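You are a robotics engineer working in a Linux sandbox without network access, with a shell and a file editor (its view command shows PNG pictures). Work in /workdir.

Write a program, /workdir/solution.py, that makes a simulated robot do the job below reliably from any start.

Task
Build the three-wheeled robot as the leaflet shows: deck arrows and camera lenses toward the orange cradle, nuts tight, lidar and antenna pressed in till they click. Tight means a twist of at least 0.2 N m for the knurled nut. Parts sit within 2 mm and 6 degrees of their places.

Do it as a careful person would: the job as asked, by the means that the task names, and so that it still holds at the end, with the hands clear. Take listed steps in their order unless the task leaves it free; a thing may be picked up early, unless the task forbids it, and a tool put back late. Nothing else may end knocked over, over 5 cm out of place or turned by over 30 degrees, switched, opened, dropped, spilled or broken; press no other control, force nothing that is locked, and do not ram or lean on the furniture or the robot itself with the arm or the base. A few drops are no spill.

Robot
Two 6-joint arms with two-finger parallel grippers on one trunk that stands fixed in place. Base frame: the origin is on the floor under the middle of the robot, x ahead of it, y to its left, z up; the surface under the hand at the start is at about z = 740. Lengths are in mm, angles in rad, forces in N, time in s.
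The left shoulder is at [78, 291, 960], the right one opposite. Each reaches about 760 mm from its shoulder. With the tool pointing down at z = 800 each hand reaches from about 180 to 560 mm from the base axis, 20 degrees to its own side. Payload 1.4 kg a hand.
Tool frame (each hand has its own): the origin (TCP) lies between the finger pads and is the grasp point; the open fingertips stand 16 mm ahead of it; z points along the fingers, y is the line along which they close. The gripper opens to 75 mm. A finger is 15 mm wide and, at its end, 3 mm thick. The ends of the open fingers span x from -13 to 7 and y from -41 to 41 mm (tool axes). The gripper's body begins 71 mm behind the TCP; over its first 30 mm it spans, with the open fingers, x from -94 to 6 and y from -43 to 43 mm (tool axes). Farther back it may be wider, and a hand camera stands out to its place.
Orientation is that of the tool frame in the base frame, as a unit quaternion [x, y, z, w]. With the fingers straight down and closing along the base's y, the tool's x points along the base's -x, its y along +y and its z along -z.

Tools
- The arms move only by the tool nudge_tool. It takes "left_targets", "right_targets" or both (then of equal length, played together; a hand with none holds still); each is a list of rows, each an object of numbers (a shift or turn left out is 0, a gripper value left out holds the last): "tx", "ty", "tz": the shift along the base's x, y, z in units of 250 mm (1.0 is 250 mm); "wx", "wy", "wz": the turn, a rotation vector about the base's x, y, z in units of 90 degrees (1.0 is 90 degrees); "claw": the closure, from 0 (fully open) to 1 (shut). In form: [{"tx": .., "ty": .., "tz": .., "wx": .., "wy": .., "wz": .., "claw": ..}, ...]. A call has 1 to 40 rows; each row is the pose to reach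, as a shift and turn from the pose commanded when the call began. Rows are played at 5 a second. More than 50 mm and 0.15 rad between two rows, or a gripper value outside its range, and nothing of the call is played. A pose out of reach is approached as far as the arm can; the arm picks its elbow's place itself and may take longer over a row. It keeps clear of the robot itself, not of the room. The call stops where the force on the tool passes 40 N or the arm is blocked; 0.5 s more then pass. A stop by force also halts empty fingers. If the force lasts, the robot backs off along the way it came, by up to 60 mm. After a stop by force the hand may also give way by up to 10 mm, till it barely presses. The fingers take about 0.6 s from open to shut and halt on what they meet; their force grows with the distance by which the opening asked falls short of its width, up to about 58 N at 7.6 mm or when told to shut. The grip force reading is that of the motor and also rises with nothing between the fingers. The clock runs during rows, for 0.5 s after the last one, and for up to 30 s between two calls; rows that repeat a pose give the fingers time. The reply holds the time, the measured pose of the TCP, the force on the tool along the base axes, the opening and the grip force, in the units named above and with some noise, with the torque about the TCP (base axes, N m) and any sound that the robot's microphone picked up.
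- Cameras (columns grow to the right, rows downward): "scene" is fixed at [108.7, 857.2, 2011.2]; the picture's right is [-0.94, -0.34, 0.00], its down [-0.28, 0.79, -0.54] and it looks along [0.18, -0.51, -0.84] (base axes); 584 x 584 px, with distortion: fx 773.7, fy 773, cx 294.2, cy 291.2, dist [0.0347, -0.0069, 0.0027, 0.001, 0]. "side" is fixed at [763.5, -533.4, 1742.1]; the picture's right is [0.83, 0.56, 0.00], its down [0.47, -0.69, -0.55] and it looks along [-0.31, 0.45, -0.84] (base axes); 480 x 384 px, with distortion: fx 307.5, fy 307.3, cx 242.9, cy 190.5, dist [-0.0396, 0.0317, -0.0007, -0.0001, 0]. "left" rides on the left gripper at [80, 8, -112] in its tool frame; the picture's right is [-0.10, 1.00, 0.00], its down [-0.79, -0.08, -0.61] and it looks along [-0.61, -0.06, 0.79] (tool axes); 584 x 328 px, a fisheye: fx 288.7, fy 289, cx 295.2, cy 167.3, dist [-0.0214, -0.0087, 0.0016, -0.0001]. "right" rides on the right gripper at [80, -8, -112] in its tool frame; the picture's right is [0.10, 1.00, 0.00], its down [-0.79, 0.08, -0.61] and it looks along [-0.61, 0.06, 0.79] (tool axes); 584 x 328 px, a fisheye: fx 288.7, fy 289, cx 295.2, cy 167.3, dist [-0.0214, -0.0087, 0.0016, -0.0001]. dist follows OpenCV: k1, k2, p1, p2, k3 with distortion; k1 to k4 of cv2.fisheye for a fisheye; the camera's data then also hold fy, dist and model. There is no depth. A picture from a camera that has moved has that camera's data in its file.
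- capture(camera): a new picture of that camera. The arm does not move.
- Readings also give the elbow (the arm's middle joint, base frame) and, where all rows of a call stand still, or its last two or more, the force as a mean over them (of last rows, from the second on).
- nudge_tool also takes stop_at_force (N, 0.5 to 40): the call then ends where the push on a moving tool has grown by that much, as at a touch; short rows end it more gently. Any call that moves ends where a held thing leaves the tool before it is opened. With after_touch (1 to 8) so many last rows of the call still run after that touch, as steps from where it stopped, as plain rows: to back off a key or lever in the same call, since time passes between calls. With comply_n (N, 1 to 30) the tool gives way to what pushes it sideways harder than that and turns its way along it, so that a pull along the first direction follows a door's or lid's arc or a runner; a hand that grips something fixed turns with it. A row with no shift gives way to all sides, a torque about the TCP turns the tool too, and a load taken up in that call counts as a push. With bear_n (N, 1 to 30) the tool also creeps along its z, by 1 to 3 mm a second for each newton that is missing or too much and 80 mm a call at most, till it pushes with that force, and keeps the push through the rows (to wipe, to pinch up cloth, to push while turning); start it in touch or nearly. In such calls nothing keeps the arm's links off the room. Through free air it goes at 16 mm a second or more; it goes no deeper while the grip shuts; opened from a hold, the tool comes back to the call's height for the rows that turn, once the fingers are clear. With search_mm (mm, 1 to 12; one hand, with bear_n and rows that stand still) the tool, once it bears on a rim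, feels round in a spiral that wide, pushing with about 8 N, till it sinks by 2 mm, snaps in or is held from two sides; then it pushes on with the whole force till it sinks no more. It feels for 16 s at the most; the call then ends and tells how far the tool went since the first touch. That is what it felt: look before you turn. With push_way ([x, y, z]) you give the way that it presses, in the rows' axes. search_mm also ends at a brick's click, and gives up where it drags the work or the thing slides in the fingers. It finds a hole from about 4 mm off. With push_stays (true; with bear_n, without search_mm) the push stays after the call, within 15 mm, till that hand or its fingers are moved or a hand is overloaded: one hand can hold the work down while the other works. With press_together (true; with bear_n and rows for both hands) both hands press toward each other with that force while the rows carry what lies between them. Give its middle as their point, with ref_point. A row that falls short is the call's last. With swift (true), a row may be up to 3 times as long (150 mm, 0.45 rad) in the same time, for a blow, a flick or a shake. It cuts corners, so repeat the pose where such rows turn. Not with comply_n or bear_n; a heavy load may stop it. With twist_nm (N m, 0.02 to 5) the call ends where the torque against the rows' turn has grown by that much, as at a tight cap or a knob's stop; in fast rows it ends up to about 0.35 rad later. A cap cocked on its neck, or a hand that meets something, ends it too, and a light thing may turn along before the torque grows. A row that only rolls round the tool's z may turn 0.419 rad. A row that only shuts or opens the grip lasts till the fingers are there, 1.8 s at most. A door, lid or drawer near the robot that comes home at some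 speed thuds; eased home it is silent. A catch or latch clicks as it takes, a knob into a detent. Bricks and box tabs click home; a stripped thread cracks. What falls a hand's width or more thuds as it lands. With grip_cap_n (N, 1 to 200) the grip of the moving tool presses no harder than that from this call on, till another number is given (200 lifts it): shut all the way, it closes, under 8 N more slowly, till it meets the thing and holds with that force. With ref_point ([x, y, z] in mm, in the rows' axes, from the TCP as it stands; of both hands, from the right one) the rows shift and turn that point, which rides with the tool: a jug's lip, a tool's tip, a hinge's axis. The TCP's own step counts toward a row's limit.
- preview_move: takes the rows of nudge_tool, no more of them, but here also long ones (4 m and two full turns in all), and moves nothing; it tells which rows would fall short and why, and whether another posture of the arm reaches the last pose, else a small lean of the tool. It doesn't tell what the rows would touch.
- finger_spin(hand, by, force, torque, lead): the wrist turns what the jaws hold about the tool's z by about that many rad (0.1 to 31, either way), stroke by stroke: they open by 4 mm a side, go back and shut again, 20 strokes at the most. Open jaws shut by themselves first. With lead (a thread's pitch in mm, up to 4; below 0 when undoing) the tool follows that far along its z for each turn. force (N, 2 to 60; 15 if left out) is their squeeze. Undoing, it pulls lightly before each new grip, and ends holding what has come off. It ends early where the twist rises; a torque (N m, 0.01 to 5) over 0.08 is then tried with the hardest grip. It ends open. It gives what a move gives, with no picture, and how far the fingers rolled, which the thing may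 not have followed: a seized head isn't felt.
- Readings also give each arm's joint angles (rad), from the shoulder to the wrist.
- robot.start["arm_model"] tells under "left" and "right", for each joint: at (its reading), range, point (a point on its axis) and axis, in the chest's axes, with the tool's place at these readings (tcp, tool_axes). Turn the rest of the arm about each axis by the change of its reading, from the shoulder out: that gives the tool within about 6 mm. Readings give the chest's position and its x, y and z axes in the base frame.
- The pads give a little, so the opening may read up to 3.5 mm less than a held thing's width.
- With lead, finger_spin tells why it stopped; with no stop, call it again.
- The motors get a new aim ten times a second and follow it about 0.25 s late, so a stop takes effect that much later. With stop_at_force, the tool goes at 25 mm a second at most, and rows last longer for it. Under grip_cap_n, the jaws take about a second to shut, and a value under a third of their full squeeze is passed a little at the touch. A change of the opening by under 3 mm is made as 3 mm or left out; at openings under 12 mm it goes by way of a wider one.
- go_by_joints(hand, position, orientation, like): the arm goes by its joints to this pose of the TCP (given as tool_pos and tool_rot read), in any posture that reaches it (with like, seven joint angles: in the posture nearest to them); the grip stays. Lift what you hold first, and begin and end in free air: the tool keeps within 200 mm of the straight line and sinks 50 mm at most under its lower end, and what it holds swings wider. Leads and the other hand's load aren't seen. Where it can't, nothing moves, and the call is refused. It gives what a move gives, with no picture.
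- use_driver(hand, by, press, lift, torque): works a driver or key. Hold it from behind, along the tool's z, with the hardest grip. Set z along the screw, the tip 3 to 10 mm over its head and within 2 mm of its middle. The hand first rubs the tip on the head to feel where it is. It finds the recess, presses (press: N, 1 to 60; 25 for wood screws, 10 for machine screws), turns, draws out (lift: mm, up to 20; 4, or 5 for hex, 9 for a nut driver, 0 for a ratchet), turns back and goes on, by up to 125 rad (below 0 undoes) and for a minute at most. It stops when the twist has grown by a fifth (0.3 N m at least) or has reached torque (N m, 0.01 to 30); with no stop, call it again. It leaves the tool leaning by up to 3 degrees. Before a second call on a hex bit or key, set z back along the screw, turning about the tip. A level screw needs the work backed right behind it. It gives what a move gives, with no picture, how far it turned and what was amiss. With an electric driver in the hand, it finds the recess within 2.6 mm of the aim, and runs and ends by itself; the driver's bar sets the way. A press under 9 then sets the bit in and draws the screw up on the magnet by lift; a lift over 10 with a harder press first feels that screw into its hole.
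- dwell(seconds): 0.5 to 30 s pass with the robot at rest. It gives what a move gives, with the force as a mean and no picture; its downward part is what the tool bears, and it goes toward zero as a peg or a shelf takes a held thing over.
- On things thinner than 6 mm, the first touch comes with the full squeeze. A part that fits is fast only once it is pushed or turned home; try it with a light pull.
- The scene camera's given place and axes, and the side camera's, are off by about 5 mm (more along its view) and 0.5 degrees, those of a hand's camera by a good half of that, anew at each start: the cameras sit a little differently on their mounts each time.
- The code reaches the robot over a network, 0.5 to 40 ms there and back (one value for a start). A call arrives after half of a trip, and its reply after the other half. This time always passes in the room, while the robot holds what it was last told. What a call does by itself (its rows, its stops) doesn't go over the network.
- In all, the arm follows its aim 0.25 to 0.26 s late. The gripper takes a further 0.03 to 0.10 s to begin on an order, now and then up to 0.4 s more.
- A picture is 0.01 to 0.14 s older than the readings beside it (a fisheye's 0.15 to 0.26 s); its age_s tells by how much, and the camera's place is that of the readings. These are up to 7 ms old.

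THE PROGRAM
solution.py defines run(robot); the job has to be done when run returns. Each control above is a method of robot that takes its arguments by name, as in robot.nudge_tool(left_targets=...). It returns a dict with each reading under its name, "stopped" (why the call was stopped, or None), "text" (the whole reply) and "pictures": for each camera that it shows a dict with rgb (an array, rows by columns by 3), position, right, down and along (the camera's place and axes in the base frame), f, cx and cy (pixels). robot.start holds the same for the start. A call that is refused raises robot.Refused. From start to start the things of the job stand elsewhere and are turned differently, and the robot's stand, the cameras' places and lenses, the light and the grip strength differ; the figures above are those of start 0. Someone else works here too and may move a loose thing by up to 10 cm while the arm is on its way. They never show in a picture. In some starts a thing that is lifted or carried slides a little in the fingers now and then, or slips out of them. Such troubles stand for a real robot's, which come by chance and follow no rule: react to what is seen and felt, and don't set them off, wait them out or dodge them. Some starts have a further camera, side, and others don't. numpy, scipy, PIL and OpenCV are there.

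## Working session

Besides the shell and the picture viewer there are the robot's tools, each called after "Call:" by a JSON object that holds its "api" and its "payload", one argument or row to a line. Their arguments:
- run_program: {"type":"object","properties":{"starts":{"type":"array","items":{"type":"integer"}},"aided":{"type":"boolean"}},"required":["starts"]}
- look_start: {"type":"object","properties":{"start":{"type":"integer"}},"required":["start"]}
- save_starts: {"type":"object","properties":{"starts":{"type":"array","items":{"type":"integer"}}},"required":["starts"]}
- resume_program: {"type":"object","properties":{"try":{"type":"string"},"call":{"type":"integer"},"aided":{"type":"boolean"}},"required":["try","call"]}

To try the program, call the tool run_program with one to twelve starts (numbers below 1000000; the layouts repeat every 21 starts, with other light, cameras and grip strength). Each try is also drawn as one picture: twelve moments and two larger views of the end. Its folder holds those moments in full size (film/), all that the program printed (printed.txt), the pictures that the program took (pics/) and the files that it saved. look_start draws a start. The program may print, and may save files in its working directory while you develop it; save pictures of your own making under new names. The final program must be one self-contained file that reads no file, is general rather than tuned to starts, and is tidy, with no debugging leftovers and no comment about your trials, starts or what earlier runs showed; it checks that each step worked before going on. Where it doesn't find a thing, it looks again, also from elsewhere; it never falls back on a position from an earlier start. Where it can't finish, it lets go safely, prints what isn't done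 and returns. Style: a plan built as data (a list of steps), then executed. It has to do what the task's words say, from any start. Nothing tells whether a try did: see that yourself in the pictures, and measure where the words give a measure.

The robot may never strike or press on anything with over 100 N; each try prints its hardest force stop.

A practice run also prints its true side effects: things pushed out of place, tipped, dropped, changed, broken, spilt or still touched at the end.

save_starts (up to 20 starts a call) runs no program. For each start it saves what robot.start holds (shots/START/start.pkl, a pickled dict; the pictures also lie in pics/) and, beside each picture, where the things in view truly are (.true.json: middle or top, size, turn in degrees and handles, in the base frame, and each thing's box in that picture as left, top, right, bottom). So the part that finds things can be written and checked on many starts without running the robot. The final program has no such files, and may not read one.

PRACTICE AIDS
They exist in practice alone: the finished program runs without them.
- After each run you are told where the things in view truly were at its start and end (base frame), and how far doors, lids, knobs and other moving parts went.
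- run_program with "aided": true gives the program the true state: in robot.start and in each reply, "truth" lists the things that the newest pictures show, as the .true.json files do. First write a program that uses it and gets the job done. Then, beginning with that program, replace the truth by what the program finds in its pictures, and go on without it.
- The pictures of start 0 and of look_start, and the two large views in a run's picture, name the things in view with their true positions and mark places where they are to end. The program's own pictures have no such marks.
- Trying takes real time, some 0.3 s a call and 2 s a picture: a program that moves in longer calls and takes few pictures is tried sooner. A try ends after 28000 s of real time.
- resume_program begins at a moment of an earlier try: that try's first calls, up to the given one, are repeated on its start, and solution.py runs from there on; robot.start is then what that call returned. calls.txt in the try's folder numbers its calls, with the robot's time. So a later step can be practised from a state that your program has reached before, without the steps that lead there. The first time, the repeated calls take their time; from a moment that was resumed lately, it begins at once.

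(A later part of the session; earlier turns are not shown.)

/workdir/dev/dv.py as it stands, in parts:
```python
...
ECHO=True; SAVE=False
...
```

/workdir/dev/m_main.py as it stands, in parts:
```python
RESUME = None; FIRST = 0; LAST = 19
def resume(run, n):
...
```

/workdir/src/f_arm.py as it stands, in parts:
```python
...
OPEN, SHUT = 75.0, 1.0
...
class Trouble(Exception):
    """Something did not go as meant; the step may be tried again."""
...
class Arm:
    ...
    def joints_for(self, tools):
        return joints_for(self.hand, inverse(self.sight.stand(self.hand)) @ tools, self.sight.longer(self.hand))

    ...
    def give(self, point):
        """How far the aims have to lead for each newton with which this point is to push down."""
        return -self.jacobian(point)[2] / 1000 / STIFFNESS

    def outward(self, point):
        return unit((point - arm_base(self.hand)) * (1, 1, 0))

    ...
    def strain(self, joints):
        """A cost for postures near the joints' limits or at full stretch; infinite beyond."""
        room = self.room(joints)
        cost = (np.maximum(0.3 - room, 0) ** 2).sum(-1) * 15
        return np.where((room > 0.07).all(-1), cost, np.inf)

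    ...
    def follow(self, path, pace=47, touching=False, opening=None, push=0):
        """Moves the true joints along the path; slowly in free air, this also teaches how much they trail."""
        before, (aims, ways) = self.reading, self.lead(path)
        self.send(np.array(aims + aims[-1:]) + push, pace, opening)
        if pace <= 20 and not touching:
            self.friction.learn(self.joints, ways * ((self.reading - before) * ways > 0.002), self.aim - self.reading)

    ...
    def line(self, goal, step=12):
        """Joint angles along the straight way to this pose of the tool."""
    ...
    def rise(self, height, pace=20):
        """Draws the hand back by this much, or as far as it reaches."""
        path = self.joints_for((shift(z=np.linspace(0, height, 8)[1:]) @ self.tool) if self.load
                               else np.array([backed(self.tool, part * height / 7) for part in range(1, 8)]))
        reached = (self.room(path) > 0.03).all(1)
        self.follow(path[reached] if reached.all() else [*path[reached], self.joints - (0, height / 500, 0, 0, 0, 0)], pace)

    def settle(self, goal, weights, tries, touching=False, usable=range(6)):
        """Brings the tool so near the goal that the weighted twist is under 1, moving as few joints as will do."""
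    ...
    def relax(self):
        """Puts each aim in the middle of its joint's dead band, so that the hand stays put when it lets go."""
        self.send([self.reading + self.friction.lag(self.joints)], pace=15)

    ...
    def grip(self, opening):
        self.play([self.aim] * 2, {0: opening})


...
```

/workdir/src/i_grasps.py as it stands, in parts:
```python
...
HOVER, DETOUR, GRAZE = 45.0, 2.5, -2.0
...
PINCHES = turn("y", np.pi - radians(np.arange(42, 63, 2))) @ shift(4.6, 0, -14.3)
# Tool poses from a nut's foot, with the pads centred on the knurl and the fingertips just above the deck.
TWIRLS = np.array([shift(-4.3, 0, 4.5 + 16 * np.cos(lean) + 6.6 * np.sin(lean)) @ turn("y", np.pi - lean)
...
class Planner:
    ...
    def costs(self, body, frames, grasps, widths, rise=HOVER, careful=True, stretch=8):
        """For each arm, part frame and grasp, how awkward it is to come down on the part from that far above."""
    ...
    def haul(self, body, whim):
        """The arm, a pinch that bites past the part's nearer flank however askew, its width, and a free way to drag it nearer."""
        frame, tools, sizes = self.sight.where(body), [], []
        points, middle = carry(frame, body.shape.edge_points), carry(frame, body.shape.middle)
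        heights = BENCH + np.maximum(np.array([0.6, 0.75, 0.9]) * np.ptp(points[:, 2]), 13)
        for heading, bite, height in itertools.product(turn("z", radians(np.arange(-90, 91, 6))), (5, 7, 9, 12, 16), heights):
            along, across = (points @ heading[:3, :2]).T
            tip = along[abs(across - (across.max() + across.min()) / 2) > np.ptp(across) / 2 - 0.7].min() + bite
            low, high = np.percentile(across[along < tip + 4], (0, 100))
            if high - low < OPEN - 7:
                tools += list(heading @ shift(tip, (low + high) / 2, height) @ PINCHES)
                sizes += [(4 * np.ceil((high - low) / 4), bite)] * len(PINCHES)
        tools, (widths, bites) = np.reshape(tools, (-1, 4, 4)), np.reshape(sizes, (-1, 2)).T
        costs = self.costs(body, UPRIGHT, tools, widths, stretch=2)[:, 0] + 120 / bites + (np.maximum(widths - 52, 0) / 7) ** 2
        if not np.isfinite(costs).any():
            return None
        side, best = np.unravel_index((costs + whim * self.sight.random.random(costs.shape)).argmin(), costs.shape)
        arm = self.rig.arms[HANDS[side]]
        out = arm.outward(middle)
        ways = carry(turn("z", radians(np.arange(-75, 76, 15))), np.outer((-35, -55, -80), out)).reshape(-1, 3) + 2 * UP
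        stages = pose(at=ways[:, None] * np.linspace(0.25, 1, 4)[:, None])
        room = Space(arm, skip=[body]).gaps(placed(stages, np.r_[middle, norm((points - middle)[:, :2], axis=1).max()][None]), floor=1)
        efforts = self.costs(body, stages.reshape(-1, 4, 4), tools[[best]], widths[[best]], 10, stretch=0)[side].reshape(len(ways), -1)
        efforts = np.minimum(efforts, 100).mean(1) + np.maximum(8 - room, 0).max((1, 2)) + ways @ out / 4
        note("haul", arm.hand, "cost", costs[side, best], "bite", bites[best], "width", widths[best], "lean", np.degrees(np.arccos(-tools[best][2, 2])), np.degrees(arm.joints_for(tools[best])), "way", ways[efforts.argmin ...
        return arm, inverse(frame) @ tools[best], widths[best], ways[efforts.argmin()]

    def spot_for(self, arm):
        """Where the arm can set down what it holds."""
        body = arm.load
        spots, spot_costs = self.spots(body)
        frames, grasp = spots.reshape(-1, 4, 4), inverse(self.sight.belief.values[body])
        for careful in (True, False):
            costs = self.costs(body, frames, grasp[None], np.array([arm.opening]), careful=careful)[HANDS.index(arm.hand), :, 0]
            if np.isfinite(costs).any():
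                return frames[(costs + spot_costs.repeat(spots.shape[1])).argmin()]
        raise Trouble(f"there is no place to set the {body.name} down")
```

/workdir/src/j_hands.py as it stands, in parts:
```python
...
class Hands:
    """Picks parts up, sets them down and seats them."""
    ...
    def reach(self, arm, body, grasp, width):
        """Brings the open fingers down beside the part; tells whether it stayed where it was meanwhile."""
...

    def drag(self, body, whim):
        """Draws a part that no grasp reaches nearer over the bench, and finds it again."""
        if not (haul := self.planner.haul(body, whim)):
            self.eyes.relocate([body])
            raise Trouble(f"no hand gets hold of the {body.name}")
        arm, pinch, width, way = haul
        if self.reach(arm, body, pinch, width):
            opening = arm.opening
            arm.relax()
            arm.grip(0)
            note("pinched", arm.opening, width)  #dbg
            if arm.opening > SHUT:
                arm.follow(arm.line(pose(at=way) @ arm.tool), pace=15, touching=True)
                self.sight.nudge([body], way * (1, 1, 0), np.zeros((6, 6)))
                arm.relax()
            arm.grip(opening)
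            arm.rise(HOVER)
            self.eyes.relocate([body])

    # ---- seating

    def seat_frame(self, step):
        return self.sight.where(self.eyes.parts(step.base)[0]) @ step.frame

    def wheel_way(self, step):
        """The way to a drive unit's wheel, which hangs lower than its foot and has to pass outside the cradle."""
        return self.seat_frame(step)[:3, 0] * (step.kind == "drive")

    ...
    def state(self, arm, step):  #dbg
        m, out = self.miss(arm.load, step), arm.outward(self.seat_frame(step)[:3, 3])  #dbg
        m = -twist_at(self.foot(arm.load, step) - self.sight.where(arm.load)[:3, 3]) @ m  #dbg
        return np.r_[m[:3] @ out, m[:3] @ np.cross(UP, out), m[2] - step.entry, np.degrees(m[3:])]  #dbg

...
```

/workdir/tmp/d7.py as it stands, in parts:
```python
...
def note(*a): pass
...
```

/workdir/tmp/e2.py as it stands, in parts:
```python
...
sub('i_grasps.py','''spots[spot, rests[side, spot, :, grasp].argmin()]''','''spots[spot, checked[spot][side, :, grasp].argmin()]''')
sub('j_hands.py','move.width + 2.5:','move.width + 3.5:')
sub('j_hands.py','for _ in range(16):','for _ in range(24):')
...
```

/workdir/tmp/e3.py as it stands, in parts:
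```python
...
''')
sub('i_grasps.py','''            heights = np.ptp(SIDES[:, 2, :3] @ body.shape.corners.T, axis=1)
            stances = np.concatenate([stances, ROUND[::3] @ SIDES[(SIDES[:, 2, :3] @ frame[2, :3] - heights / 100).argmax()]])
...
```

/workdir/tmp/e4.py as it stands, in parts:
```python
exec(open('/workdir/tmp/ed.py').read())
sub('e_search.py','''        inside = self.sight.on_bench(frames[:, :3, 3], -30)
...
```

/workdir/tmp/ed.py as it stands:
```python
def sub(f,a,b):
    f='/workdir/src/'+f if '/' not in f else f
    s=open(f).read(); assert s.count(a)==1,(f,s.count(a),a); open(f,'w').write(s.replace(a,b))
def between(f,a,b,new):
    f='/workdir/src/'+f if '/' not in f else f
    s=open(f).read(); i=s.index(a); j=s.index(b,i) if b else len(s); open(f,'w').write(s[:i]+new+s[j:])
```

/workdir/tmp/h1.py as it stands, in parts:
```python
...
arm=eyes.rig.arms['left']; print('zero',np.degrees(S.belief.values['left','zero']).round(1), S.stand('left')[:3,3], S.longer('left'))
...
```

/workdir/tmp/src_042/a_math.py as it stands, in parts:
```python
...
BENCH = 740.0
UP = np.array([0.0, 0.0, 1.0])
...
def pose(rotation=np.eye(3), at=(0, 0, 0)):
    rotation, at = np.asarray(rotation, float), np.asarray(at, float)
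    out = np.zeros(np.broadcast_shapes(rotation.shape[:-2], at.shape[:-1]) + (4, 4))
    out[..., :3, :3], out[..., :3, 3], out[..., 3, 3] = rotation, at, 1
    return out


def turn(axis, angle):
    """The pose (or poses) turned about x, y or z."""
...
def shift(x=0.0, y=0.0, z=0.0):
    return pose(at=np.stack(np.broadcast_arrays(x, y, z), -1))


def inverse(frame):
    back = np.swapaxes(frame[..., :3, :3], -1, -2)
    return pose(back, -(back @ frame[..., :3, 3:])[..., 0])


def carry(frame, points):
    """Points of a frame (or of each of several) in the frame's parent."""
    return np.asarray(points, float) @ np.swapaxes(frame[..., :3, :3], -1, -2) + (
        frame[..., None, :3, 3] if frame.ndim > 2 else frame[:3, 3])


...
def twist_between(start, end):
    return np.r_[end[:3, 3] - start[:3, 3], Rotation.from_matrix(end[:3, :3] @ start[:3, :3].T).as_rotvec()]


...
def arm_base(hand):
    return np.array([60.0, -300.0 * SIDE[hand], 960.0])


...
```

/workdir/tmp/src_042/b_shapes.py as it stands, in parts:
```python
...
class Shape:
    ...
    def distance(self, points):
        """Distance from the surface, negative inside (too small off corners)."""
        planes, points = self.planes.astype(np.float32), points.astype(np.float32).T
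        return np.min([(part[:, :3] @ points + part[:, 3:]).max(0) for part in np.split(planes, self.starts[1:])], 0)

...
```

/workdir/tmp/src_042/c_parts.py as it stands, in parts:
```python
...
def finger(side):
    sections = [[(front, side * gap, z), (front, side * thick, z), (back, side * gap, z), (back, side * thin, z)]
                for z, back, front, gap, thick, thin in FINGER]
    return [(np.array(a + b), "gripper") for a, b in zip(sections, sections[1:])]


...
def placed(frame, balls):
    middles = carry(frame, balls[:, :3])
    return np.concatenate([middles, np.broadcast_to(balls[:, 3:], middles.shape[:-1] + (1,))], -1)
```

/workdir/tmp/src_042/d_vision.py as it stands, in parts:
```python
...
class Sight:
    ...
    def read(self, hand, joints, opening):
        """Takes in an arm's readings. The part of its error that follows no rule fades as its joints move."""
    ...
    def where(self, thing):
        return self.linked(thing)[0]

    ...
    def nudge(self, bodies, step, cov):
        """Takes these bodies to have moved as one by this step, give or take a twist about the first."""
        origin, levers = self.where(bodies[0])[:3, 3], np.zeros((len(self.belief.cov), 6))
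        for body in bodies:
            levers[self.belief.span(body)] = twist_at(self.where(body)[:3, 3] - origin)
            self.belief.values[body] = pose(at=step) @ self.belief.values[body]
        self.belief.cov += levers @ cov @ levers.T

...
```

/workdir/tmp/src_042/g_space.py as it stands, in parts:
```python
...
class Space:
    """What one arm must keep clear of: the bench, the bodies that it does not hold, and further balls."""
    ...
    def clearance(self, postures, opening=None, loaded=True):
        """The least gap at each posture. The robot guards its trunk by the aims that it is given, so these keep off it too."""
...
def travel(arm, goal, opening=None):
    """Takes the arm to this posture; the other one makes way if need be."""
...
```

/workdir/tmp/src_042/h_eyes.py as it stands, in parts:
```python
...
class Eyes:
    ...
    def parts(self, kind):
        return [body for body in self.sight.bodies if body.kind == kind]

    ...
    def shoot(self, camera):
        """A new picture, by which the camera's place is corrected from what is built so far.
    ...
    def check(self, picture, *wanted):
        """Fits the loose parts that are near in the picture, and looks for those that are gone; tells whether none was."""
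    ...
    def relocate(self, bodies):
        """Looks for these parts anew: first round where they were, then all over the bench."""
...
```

View /workdir/runs/042_start270/film.png

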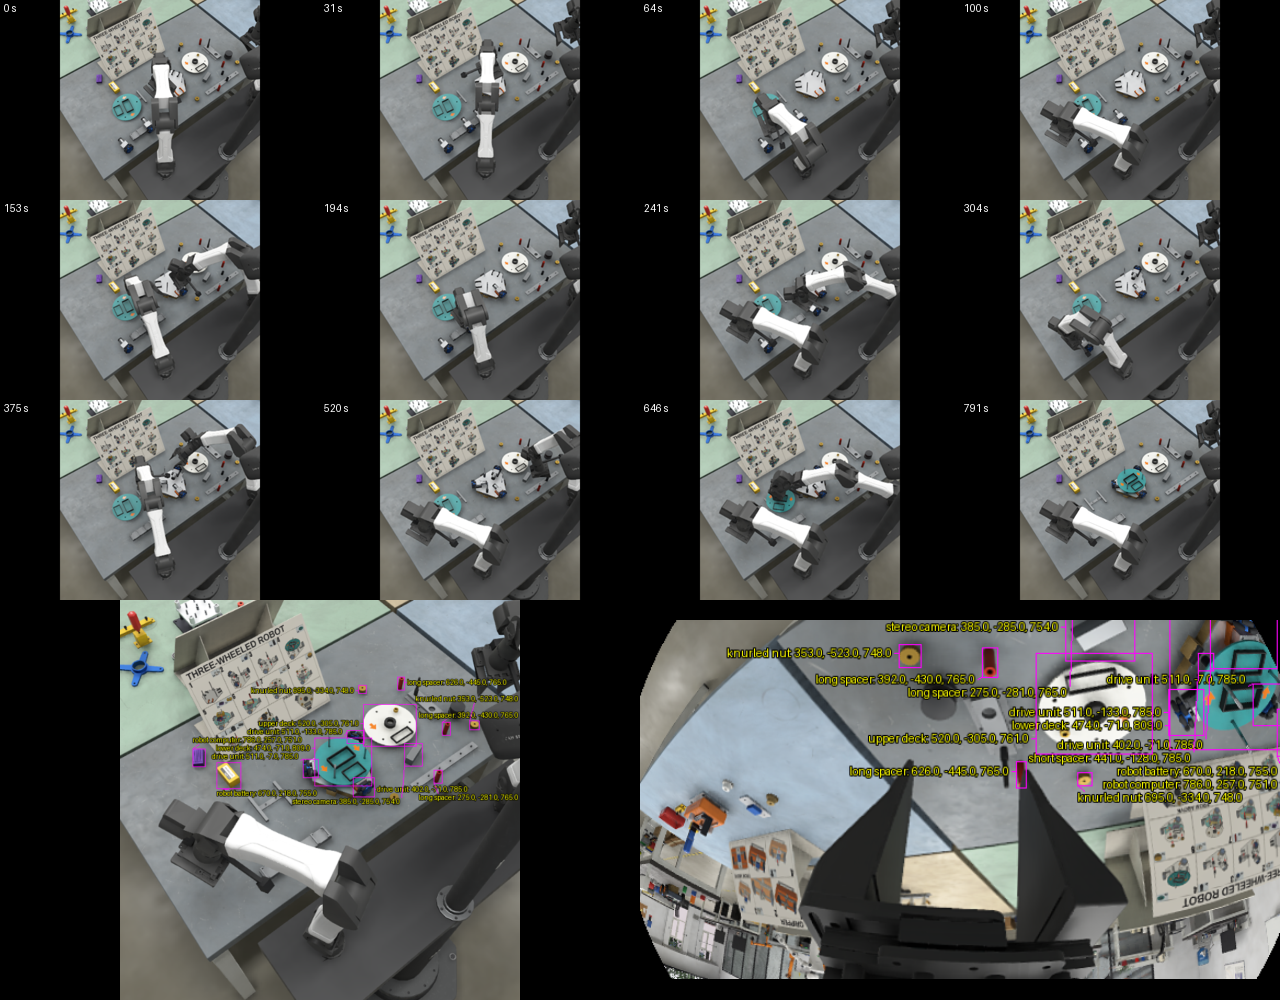

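```bash
cd /workdir; cat dev/m_main.py; cat dev/tail.py; cat >> tmp/h1.py <<'EOF'
print('ROLLED')
for roll in (90,-90,70):
  for lean in range(60,86,5):
    best=None
    for d in np.arange(600,800,1.):
        t=pose(at=arm_base('left')*(1,1,0)+out*d+UP*(BENCH+22))@turn('z',head)@turn('y',np.pi-radians(lean))@turn('z',radians(roll))@shift(-1,np.sign(roll)*32,-15)
        q=arm.joints_for(t)
        if np.isfinite(arm.strain(q)): best=d,q,t
    t=best[2]
    print(roll,lean,'tip reach',best[0],np.degrees(best[1]).round(),'tcp z',t[2,3].round(), 'clear', Space(arm,skip=[body]).clearance(best[1][None],60,loaded=False).round(1))
EOF
python tmp/h1.py | sed -n '/ROLLED/,$p'
```

```text
RESUME = None; FIRST = 0; LAST = 19
def resume(run, n):
    import glob
    _TAPE.base = n
    eyes = thaw(open(glob.glob(f"/workdir/runs/{run}*/state_{n}.bin")[0], "rb").read())
    for k, v in dict(clicks=0, still=False).items(): eyes.rig.__dict__.setdefault(k, v)
    for h, arm in eyes.rig.arms.items(): arm.__dict__.setdefault('friction', Friction(h)); arm.__dict__.setdefault('stopped', False)
    eyes.__dict__.setdefault('faced', [])
    if not eyes.parts("jig"):
        S = eyes.sight; f = S.where(eyes.chassis); S.tie(S.add("jig", f, np.eye(6)), eyes.chassis, f, spread(0.3, 0.3, 0.1, 0.01, 0.01, 0.05))
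    return eyes
def dev_main(robot):
    if RESUME: eyes = resume(*RESUME)
    else:
        eyes = Eyes(Rig(robot))
        eyes.calibrate(); eyes.survey(); checkpoint(eyes, "surveyed")
    hands = Hands(eyes)
    for k, step in list(enumerate(PLAN))[FIRST:LAST]:
        note("=== STEP", k, step.kind)
        hands.place(step); checkpoint(eyes, f"done {k}")


# ======================================================================== dev tail
import pickle, time, traceback, io, base64, zlib, os
np.set_printoptions(precision=2, suppress=True, linewidth=220)
_T0 = time.time(); _NOTES = []; _TAPE = None
def _fmt(a):
    if isinstance(a, (float, np.floating)): return f"{a:.2f}"
    if isinstance(a, (list, tuple)): return "(" + " ".join(_fmt(b) for b in a) + ")"
    return str(a)
def note(*a):
    _NOTES.append(f"[{len(_TAPE.log) - 1 + _TAPE.base if _TAPE else 0} {time.time() - _T0:.0f}s] " + " ".join(_fmt(b) for b in a))
    if ECHO: print(_NOTES[-1])
ECHO = False; TIME_CAP = 5400; MAX_MISHAPS = 4
class Tape:
    def __init__(s, robot):
        s._r = robot; s.start = robot.start; s.Refused = robot.Refused; s.base = 0
        s.log = [("start", {}, s.slim(robot.start), 0)]; s.spent = 0
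    def slim(s, r):
        r = dict(r)
        if "pictures" in r:
            r["pictures"] = {c: {**p, "rgb": cv2.imencode(".png", np.asarray(p["rgb"]))[1].tobytes()} for c, p in r["pictures"].items()}
        return r
    def __getattr__(s, name):
        def call(**kw):
            t = time.time()
            if t - _T0 > TIME_CAP: raise SystemExit("time cap")
            try: r = getattr(s._r, name)(**kw)
            except s.Refused as e:
                s.log.append((name, kw, {"refused": str(e)}, time.time() - t)); note("REFUSED", name, e); raise
            s.log.append((name, kw, s.slim(r), time.time() - t)); s.spent += time.time() - t
            return r
        return call
class _P(pickle.Pickler):
    def persistent_id(s, o):
        if isinstance(o, type) and globals().get(o.__name__) is o and o.__module__ == Trouble.__module__: return ("g", o.__name__)
        if isinstance(o, Shape):
            for k, v in SHAPES.items():
                if v is o: return ("s", k)
        if isinstance(o, Tape) or _TAPE and o is _TAPE.Refused: return ("r", 0)
class _U(pickle.Unpickler):
    def persistent_load(s, i): return globals()[i[1]] if i[0] == "g" else SHAPES[i[1]] if i[0] == "s" else _TAPE
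def freeze(o):
    f = io.BytesIO(); _P(f).dump(o); return zlib.compress(f.getvalue(), 1)
def thaw(b):
    o = _U(io.BytesIO(zlib.decompress(b))).load()
    if isinstance(o, Eyes):
        for h in HANDS:
            if "BUILD_ERRORS" in globals() and (h, "length") not in o.sight.belief.values: o.sight.belief.put((h, "length"), np.zeros(6), BUILD_ERRORS["length"])
        o.rig.troubles = (Trouble, ValueError, LookupError) + ((_TAPE.Refused,) if _TAPE else ())
    return o
def checkpoint(o, name=""):
    if SAVE:
        n = len(_TAPE.log) - 1 + _TAPE.base
        open(f"state_{n}.bin", "wb").write(freeze(o)); note("checkpoint", name)
SAVE = True
_final_run = globals().get("run")
def run(robot):
    global _TAPE
    _TAPE = Tape(robot)
    try: dev_main(_TAPE)
    except BaseException:
        note(traceback.format_exc()); print(traceback.format_exc()[-300:])
    finally:
        pickle.dump(_TAPE.log, open("tape.pkl", "wb")); open("notes.txt", "w").write("\n".join(_NOTES) + "\n")
        print(f"calls {len(_TAPE.log) - 1} pics {sum(e[0] == 'capture' for e in _TAPE.log)} real {time.time() - _T0:.0f}s in calls {_TAPE.spent:.0f}s")
ROLLED
90 60 tip reach 723.0 [-8. 89. 29.  4. -4. 87.] tcp z 797.0 clear [2.5]
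90 65 tip reach 734.0 [-8. 91. 29. -3. -4. 88.] tcp z 797.0 clear [2.7]
90 70 tip reach 742.0 [ -8.  93.  29. -11.  -4.  88.] tcp z 797.0 clear [0.5]
90 75 tip reach 748.0 [ -8.  95.  29. -18.  -4.  88.] tcp z 797.0 clear [-5.5]
90 80 tip reach 751.0 [ -8.  98.  28. -25.  -5.  89.] tcp z 796.0 clear [-5.7]
90 85 tip reach 750.0 [ -8. 100.  29. -33.  -5.  89.] tcp z 795.0 clear [-12.7]
-90 60 tip reach 724.0 [  1.  89.  28.   4.   4. -88.] tcp z 797.0 clear [17.7]
-90 65 tip reach 734.0 [  1.  91.  29.  -4.   4. -88.] tcp z 797.0 clear [14.8]
-90 70 tip reach 743.0 [  1.  93.  28. -10.   4. -89.] tcp z 797.0 clear [14.4]
-90 75 tip reach 748.0 [  1.  95.  29. -18.   4. -89.] tcp z 797.0 clear [14.2]
-90 80 tip reach 751.0 [  1.  98.  29. -26.   4. -89.] tcp z 796.0 clear [10.1]
-90 85 tip reach 751.0 [  1. 100.  29. -33.   4. -90.] tcp z 795.0 clear [4.2]
70 60 tip reach 718.0 [-7. 87. 29.  5. -3. 68.] tcp z 796.0 clear [5.6]
70 65 tip reach 731.0 [-7. 90. 28. -2. -3. 68.] tcp z 796.0 clear [5.9]
70 70 tip reach 741.0 [-7. 92. 28. -9. -3. 69.] tcp z 796.0 clear [4.6]
70 75 tip reach 748.0 [ -7.  94.  29. -16.  -3.  69.] tcp z 795.0 clear [-1.4]
70 80 tip reach 752.0 [ -7.  96.  29. -24.  -3.  69.] tcp z 795.0 clear [-5.1]
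70 85 tip reach 754.0 [ -7.  99.  29. -31.  -3.  69.] tcp z 794.0 clear [-5.1]
```

```bash
cd /workdir; cat > tmp/e1.py <<'EOF'
exec(open('/workdir/tmp/ed.py').read())
sub('i_grasps.py','''# Tool poses from a nut's foot''','''# Tool poses of a hand that lies on its side, from the point on which the back of its lower fingertip rests.
PAW_OPENING = 56.0
PAWS = np.array([turn("y", np.pi - lean) @ turn("z", side * np.pi / 2) @ shift(-1, side * (PAW_OPENING / 2 + 2.5), -15.5)
                 for lean in radians(np.arange(50, 81, 5)) for side in (-1, 1)])
# Tool poses from a nut's foot''')
between('i_grasps.py','''        out = arm.outward(middle)
        ways = carry''','''    def spot_for''','''        ways, costs = self.ways(arm, body)
        stages = pose(at=ways[:, None] * np.linspace(0.25, 1, 4)[:, None]).reshape(-1, 4, 4)
        efforts = self.costs(body, stages, tools[[best]], widths[[best]], 10, stretch=0)[side].reshape(len(ways), -1)
        note("haul", arm.hand, "bite", bites[best], "width", widths[best], "lean", np.degrees(np.arccos(-tools[best][2, 2])), np.degrees(arm.joints_for(tools[best])))  #dbg
        return arm, inverse(frame) @ tools[best], widths[best], ways[(costs + np.minimum(efforts, 100).mean(1)).argmin()]

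    def ways(self, arm, body):
        """Ways over the bench that bring the part nearer to the arm, and their costs."""
        frame = self.sight.where(body)
        points, middle = carry(frame, body.shape.edge_points), carry(frame, body.shape.middle)
        out, ball = arm.outward(middle), np.r_[middle, norm((points - middle)[:, :2], axis=1).max()]
        ways = carry(turn("z", radians(np.arange(-75, 76, 15))), np.outer((-35, -55, -80), out)).reshape(-1, 3)
        stages = pose(at=ways[:, None] * np.linspace(0.25, 1, 4)[:, None])
        room = Space(arm, skip=[body]).gaps(placed(stages, ball[None]), floor=1)
        return ways, np.maximum(8 - room, 0).max((1, 2)) + ways @ out / 4

    def paw(self, body, whim):
        """The arm, a tool pose at which one finger rests on the part's top, and a free way to draw it nearer."""
        frame, choices = self.sight.where(body), []
        middle, top = carry(frame, body.shape.middle), carry(frame, body.shape.corners)[:, 2].max()
        for arm in self.rig.arms.values():
            out, (ways, costs), space = arm.outward(middle), self.ways(arm, body), Space(arm, skip=[body])
            spots = [spot for spot in np.r_[middle[:2], top] - np.outer((0, 5, 10, 15), out)
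                     if body.shape.distance(carry(inverse(frame), [spot - 3 * UP - 7 * out])) < 0.5] or [np.r_[middle[:2], top]]
            for spot, heading in itertools.product(spots, turn("z", np.arctan2(out[1], out[0]) + radians([-12, 0, 12]))):
                tools = pose(at=spot) @ heading @ PAWS
                for tool in tools[np.isfinite(arm.strain(arm.joints_for(tools)))]:
                    postures = arm.joints_for(pose(at=[[HOVER * UP, 0 * UP, way / 2, way] for way in ways]) @ tool)
                    gaps = np.nan_to_num(space.clearance(postures.reshape(-1, 6), PAW_OPENING), nan=GRAZE).reshape(len(ways), -1).min(1)
                    total = costs + arm.strain(postures).max(1) + np.where(gaps > 0, np.maximum(14 - gaps, 0) ** 2 / 8, np.inf)
                    total += norm((spot - middle)[:2]) / 10 + whim * self.sight.random.random()
                    choices.append((total.min(), arm, inverse(frame) @ tool, ways[total.argmin()]))
        cost, *choice = min(choices, key=lambda choice: choice[0], default=[np.inf])
        note("paw", cost, len(choices), choice and (choice[0].hand, np.degrees(choice[0].joints_for(frame @ choice[1])), choice[2]))  #dbg
        return choice if np.isfinite(cost) else None

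''')
between('j_hands.py','''    def drag(''','''    # ---- seating''','''    def pinch(self, body, arm, grasp, width, way):
        """Draws the part along this way by its nearest end."""
        if self.reach(arm, body, grasp, width):
            opening = arm.opening
            arm.relax()
            arm.grip(0)
            note("pinched", arm.opening, width)  #dbg
            if arm.opening > SHUT:
                arm.follow(arm.line(pose(at=way + 2 * UP) @ arm.tool), pace=15, touching=True)
                self.sight.nudge([body], way, np.zeros((6, 6)))
                arm.relax()
            arm.grip(opening)
            arm.rise(HOVER)

    def paw(self, body, arm, rest, way):
        """Draws the part along this way under the light push of one finger."""
        travel(arm, arm.joints_for(shift(z=HOVER) @ self.sight.where(body) @ rest), PAW_OPENING)
        if self.eyes.check(self.eyes.shoot(arm.hand), body):
            tool = self.sight.where(body) @ rest
            arm.follow(arm.line(shift(z=12) @ tool), pace=15)
            arm.settle(shift(z=10) @ tool, np.diag(1 / np.array([2.5, 2.5, 4, 0.1, 0.1, 0.1])), 3)
            for goal in (tool, pose(at=way) @ tool):
                arm.follow(arm.line(shift(z=-3) @ goal, 6), pace=8, touching=True, push=2.5 * arm.give(goal[:3, 3]))
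                note("paw at", twist_between(goal, arm.tool)[:3], self.rig.reply[arm.hand + "_force"])  #dbg
            self.sight.nudge([body], way, np.zeros((6, 6)))
            arm.follow(arm.line(shift(z=HOVER) @ arm.tool), pace=15)

    def drag(self, body, whim):
        """Draws a part that no grasp reaches nearer over the bench, and finds it again."""
        if haul := self.planner.haul(body, whim):
            self.pinch(body, *haul)
        elif haul := self.planner.paw(body, whim):
            self.paw(body, *haul)
        if body in self.sight.bodies:
            self.eyes.relocate([body])
        if not haul:
            raise Trouble(f"no hand gets hold of the {body.name}")

''')
EOF
python tmp/e1.py; cat > tmp/h1.py <<'EOF'
exec(open('/workdir/dev/dv.py').read()); ECHO=True
eyes=state('042_270',62); H=Hands(eyes); S=eyes.sight; P=H.planner; body=eyes.parts('computer')[0]
for dx in (0,10,20,-30):
    f=S.belief.values[body]; S.belief.values[body]=shift(x=dx)@f
    t=time.time(); r=P.paw(body,0); print(dx,time.time()-t, r and (inverse(r[1])@(0,0,22,1))); S.belief.values[body]=f
EOF
python tmp/h1.py; cat > dev/m_paw.py <<'EOF'
exec(open("/workdir/dev/m_main.py").read())
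def dev_main(robot):
    eyes = resume(*RESUME); hands = Hands(eyes)
    for kind in ("computer", "battery"):
        body = eyes.parts(kind)[0]; a = eyes.sight.where(body)[:3, 3]
        haul = hands.planner.paw(body, 0); hands.paw(body, *haul); eyes.relocate([body])
        print(kind, a, haul[2], eyes.sight.where(eyes.parts(kind)[0])[:3, 3])
    print("\n".join(n for n in _NOTES if "paw" in n))
EOF
python dev/build.py dev/m_paw.py "RESUME=('042_start270',62)"
```

```text
[0 2s] paw -18.30 104 (left [  0.91  85.69  44.17 -18.77   3.88 -88.81] [-76.02  24.91   0.  ])
0 0.2988591194152832 [ 0.96 30.74 15.72  1.  ]
[0 2s] paw -18.09 78 (left [  0.93  89.97  40.1  -23.99   3.94 -89.16] [-76.04  24.86   0.  ])
10 0.21128582954406738 [ 0.96 30.76 15.7   1.  ]
[0 2s] paw -18.64 49 (left [  0.94  92.42  34.83 -21.18   3.91 -89.17] [-76.06  24.8    0.  ])
20 0.14012956619262695 [ 0.96 29.47 20.53  1.  ]
[0 3s] paw -12.14 156 (left [  3.9   81.19  48.56 -12.47  17.38 -81.79] [-53.24  59.71   0.  ])
-30 0.4572920799255371 [ 0.94 30.73 15.73  1.  ]
built 2823 lines
```

```bash
cd /workdir && ls && wc -l src/*.py && cat dev/m_paw.py && ls runs | tail -20
```

```text
dev
n
pics
runs
shots
solution.py
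src
start0
tmp
   153 src/a_math.py
   136 src/b_shapes.py
   185 src/c_parts.py
   514 src/d_vision.py
   224 src/e_search.py
   262 src/f_arm.py
   149 src/g_space.py
   194 src/h_eyes.py
   285 src/i_grasps.py
   595 src/j_hands.py
    37 src/k_plan.py
  2734 total
exec(open("/workdir/dev/m_main.py").read())
def dev_main(robot):
    eyes = resume(*RESUME); hands = Hands(eyes)
    for kind in ("computer", "battery"):
        body = eyes.parts(kind)[0]; a = eyes.sight.where(body)[:3, 3]
        haul = hands.planner.paw(body, 0); hands.paw(body, *haul); eyes.relocate([body])
        print(kind, a, haul[2], eyes.sight.where(eyes.parts(kind)[0])[:3, 3])
    print("\n".join(n for n in _NOTES if "paw" in n))
041_start218
041_start219
041_start220
041_start222
041_start225
041_start227
041_start228
041_start229
041_start230
042_start253
042_start256
042_start261
042_start262
042_start265
042_start267
042_start269
042_start270
042_start271
042_start272
043_start0
```

Call:
{"api": "resume_program", "payload": {
  "try": "042_start270",
  "call": 62
}}

```text
start 270: the program ran to its end; ended at 155 s after 27 calls; force stops 0; side effects: none; picture: runs/044_start270/film.png
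truly, at the start (base frame, mm): drive unit middle [322.0, 367.0, 761.0], turned -174.0 degrees; drive unit middle [341.0, 205.0, 771.0], turned 180.0 degrees; drive unit middle [341.0, 120.0, 771.0], turned 180.0 degrees; short spacer middle [349.0, -386.0, 755.0], turned -167.0 degrees; short spacer middle [294.0, -372.0, 761.0], turned 171.0 degrees; short spacer middle [667.0, -293.0, 755.0], turned -10.0 degrees; long spacer middle [626.0, -445.0, 765.0], turned 91.0 degrees; long spacer middle [392.0, -430.0, 765.0], turned -174.0 degrees; long spacer middle [275.0, -281.0, 765.0], turned -59.0 degrees; lower deck middle [512.0, 232.0, 759.0], turned 169.0 degrees; upper deck middle [520.0, -305.0, 761.0], turned -90.0 degrees; robot battery middle [670.0, 218.0, 755.0], turned 1.0 degrees; robot computer middle [786.0, 257.0, 751.0], turned 149.0 degrees; stereo camera middle [385.0, -285.0, 754.0], turned 110.0 degrees; knurled nut middle [353.0, -523.0, 748.0], turned -143.0 degrees; knurled nut middle [695.0, -334.0, 748.0], turned 7.0 degrees
truly, at the end (base frame, mm): drive unit middle [322.0, 367.0, 761.0], turned -174.0 degrees; drive unit middle [341.0, 205.0, 771.0], turned 180.0 degrees; drive unit middle [341.0, 120.0, 771.0], turned 180.0 degrees; short spacer middle [349.0, -386.0, 755.0], turned -167.0 degrees; short spacer middle [294.0, -372.0, 761.0], turned 171.0 degrees; short spacer middle [667.0, -293.0, 755.0], turned -10.0 degrees; long spacer middle [626.0, -445.0, 765.0], turned 91.0 degrees; long spacer middle [392.0, -430.0, 765.0], turned -174.0 degrees; long spacer middle [275.0, -281.0, 765.0], turned -59.0 degrees; lower deck middle [512.0, 232.0, 759.0], turned 169.0 degrees; upper deck middle [520.0, -305.0, 761.0], turned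 -90.0 degrees; robot battery middle [664.0, 213.0, 755.0], turned 1.0 degrees; robot computer middle [713.0, 277.0, 751.0], turned 149.0 degrees; stereo camera middle [385.0, -285.0, 754.0], turned 110.0 degrees; knurled nut middle [353.0, -523.0, 748.0], turned -143.0 degrees; knurled nut middle [695.0, -334.0, 748.0], turned 7.0 degrees
computer [788.48 259.94 741.09] [-76.02  24.91   0.  ] [715.87 279.62 741.08]
battery [672.54 220.85 740.67] [-27.72 -21.37   0.  ] [672.01 220.55 741.8 ]
[62 56s] paw -18.30 104 (left [  0.91  85.69  44.17 -18.77   3.88 -88.81] [-76.02  24.91   0.  ])
[67 63s] paw at [ 1.79  0.46 -0.68] (-9.90 -0.30 6.10)
[68 67s] paw at [ 0.32 -2.92 -2.2 ] (6.30 -1.50 -1.50)
[75 77s] paw -5.79 168 (left [ -0.13  62.51  72.72  -2.67  14.8  -77.59] [-27.72 -21.37   0.  ])
[81 84s] paw at [-0.75  0.46 -1.41] (-5.50 0.00 4.40)
[82 87s] paw at [ 5.17  5.55 -0.76] (5.80 0.70 -1.00)
calls 27 pics 6 real 95s in calls 36s
```

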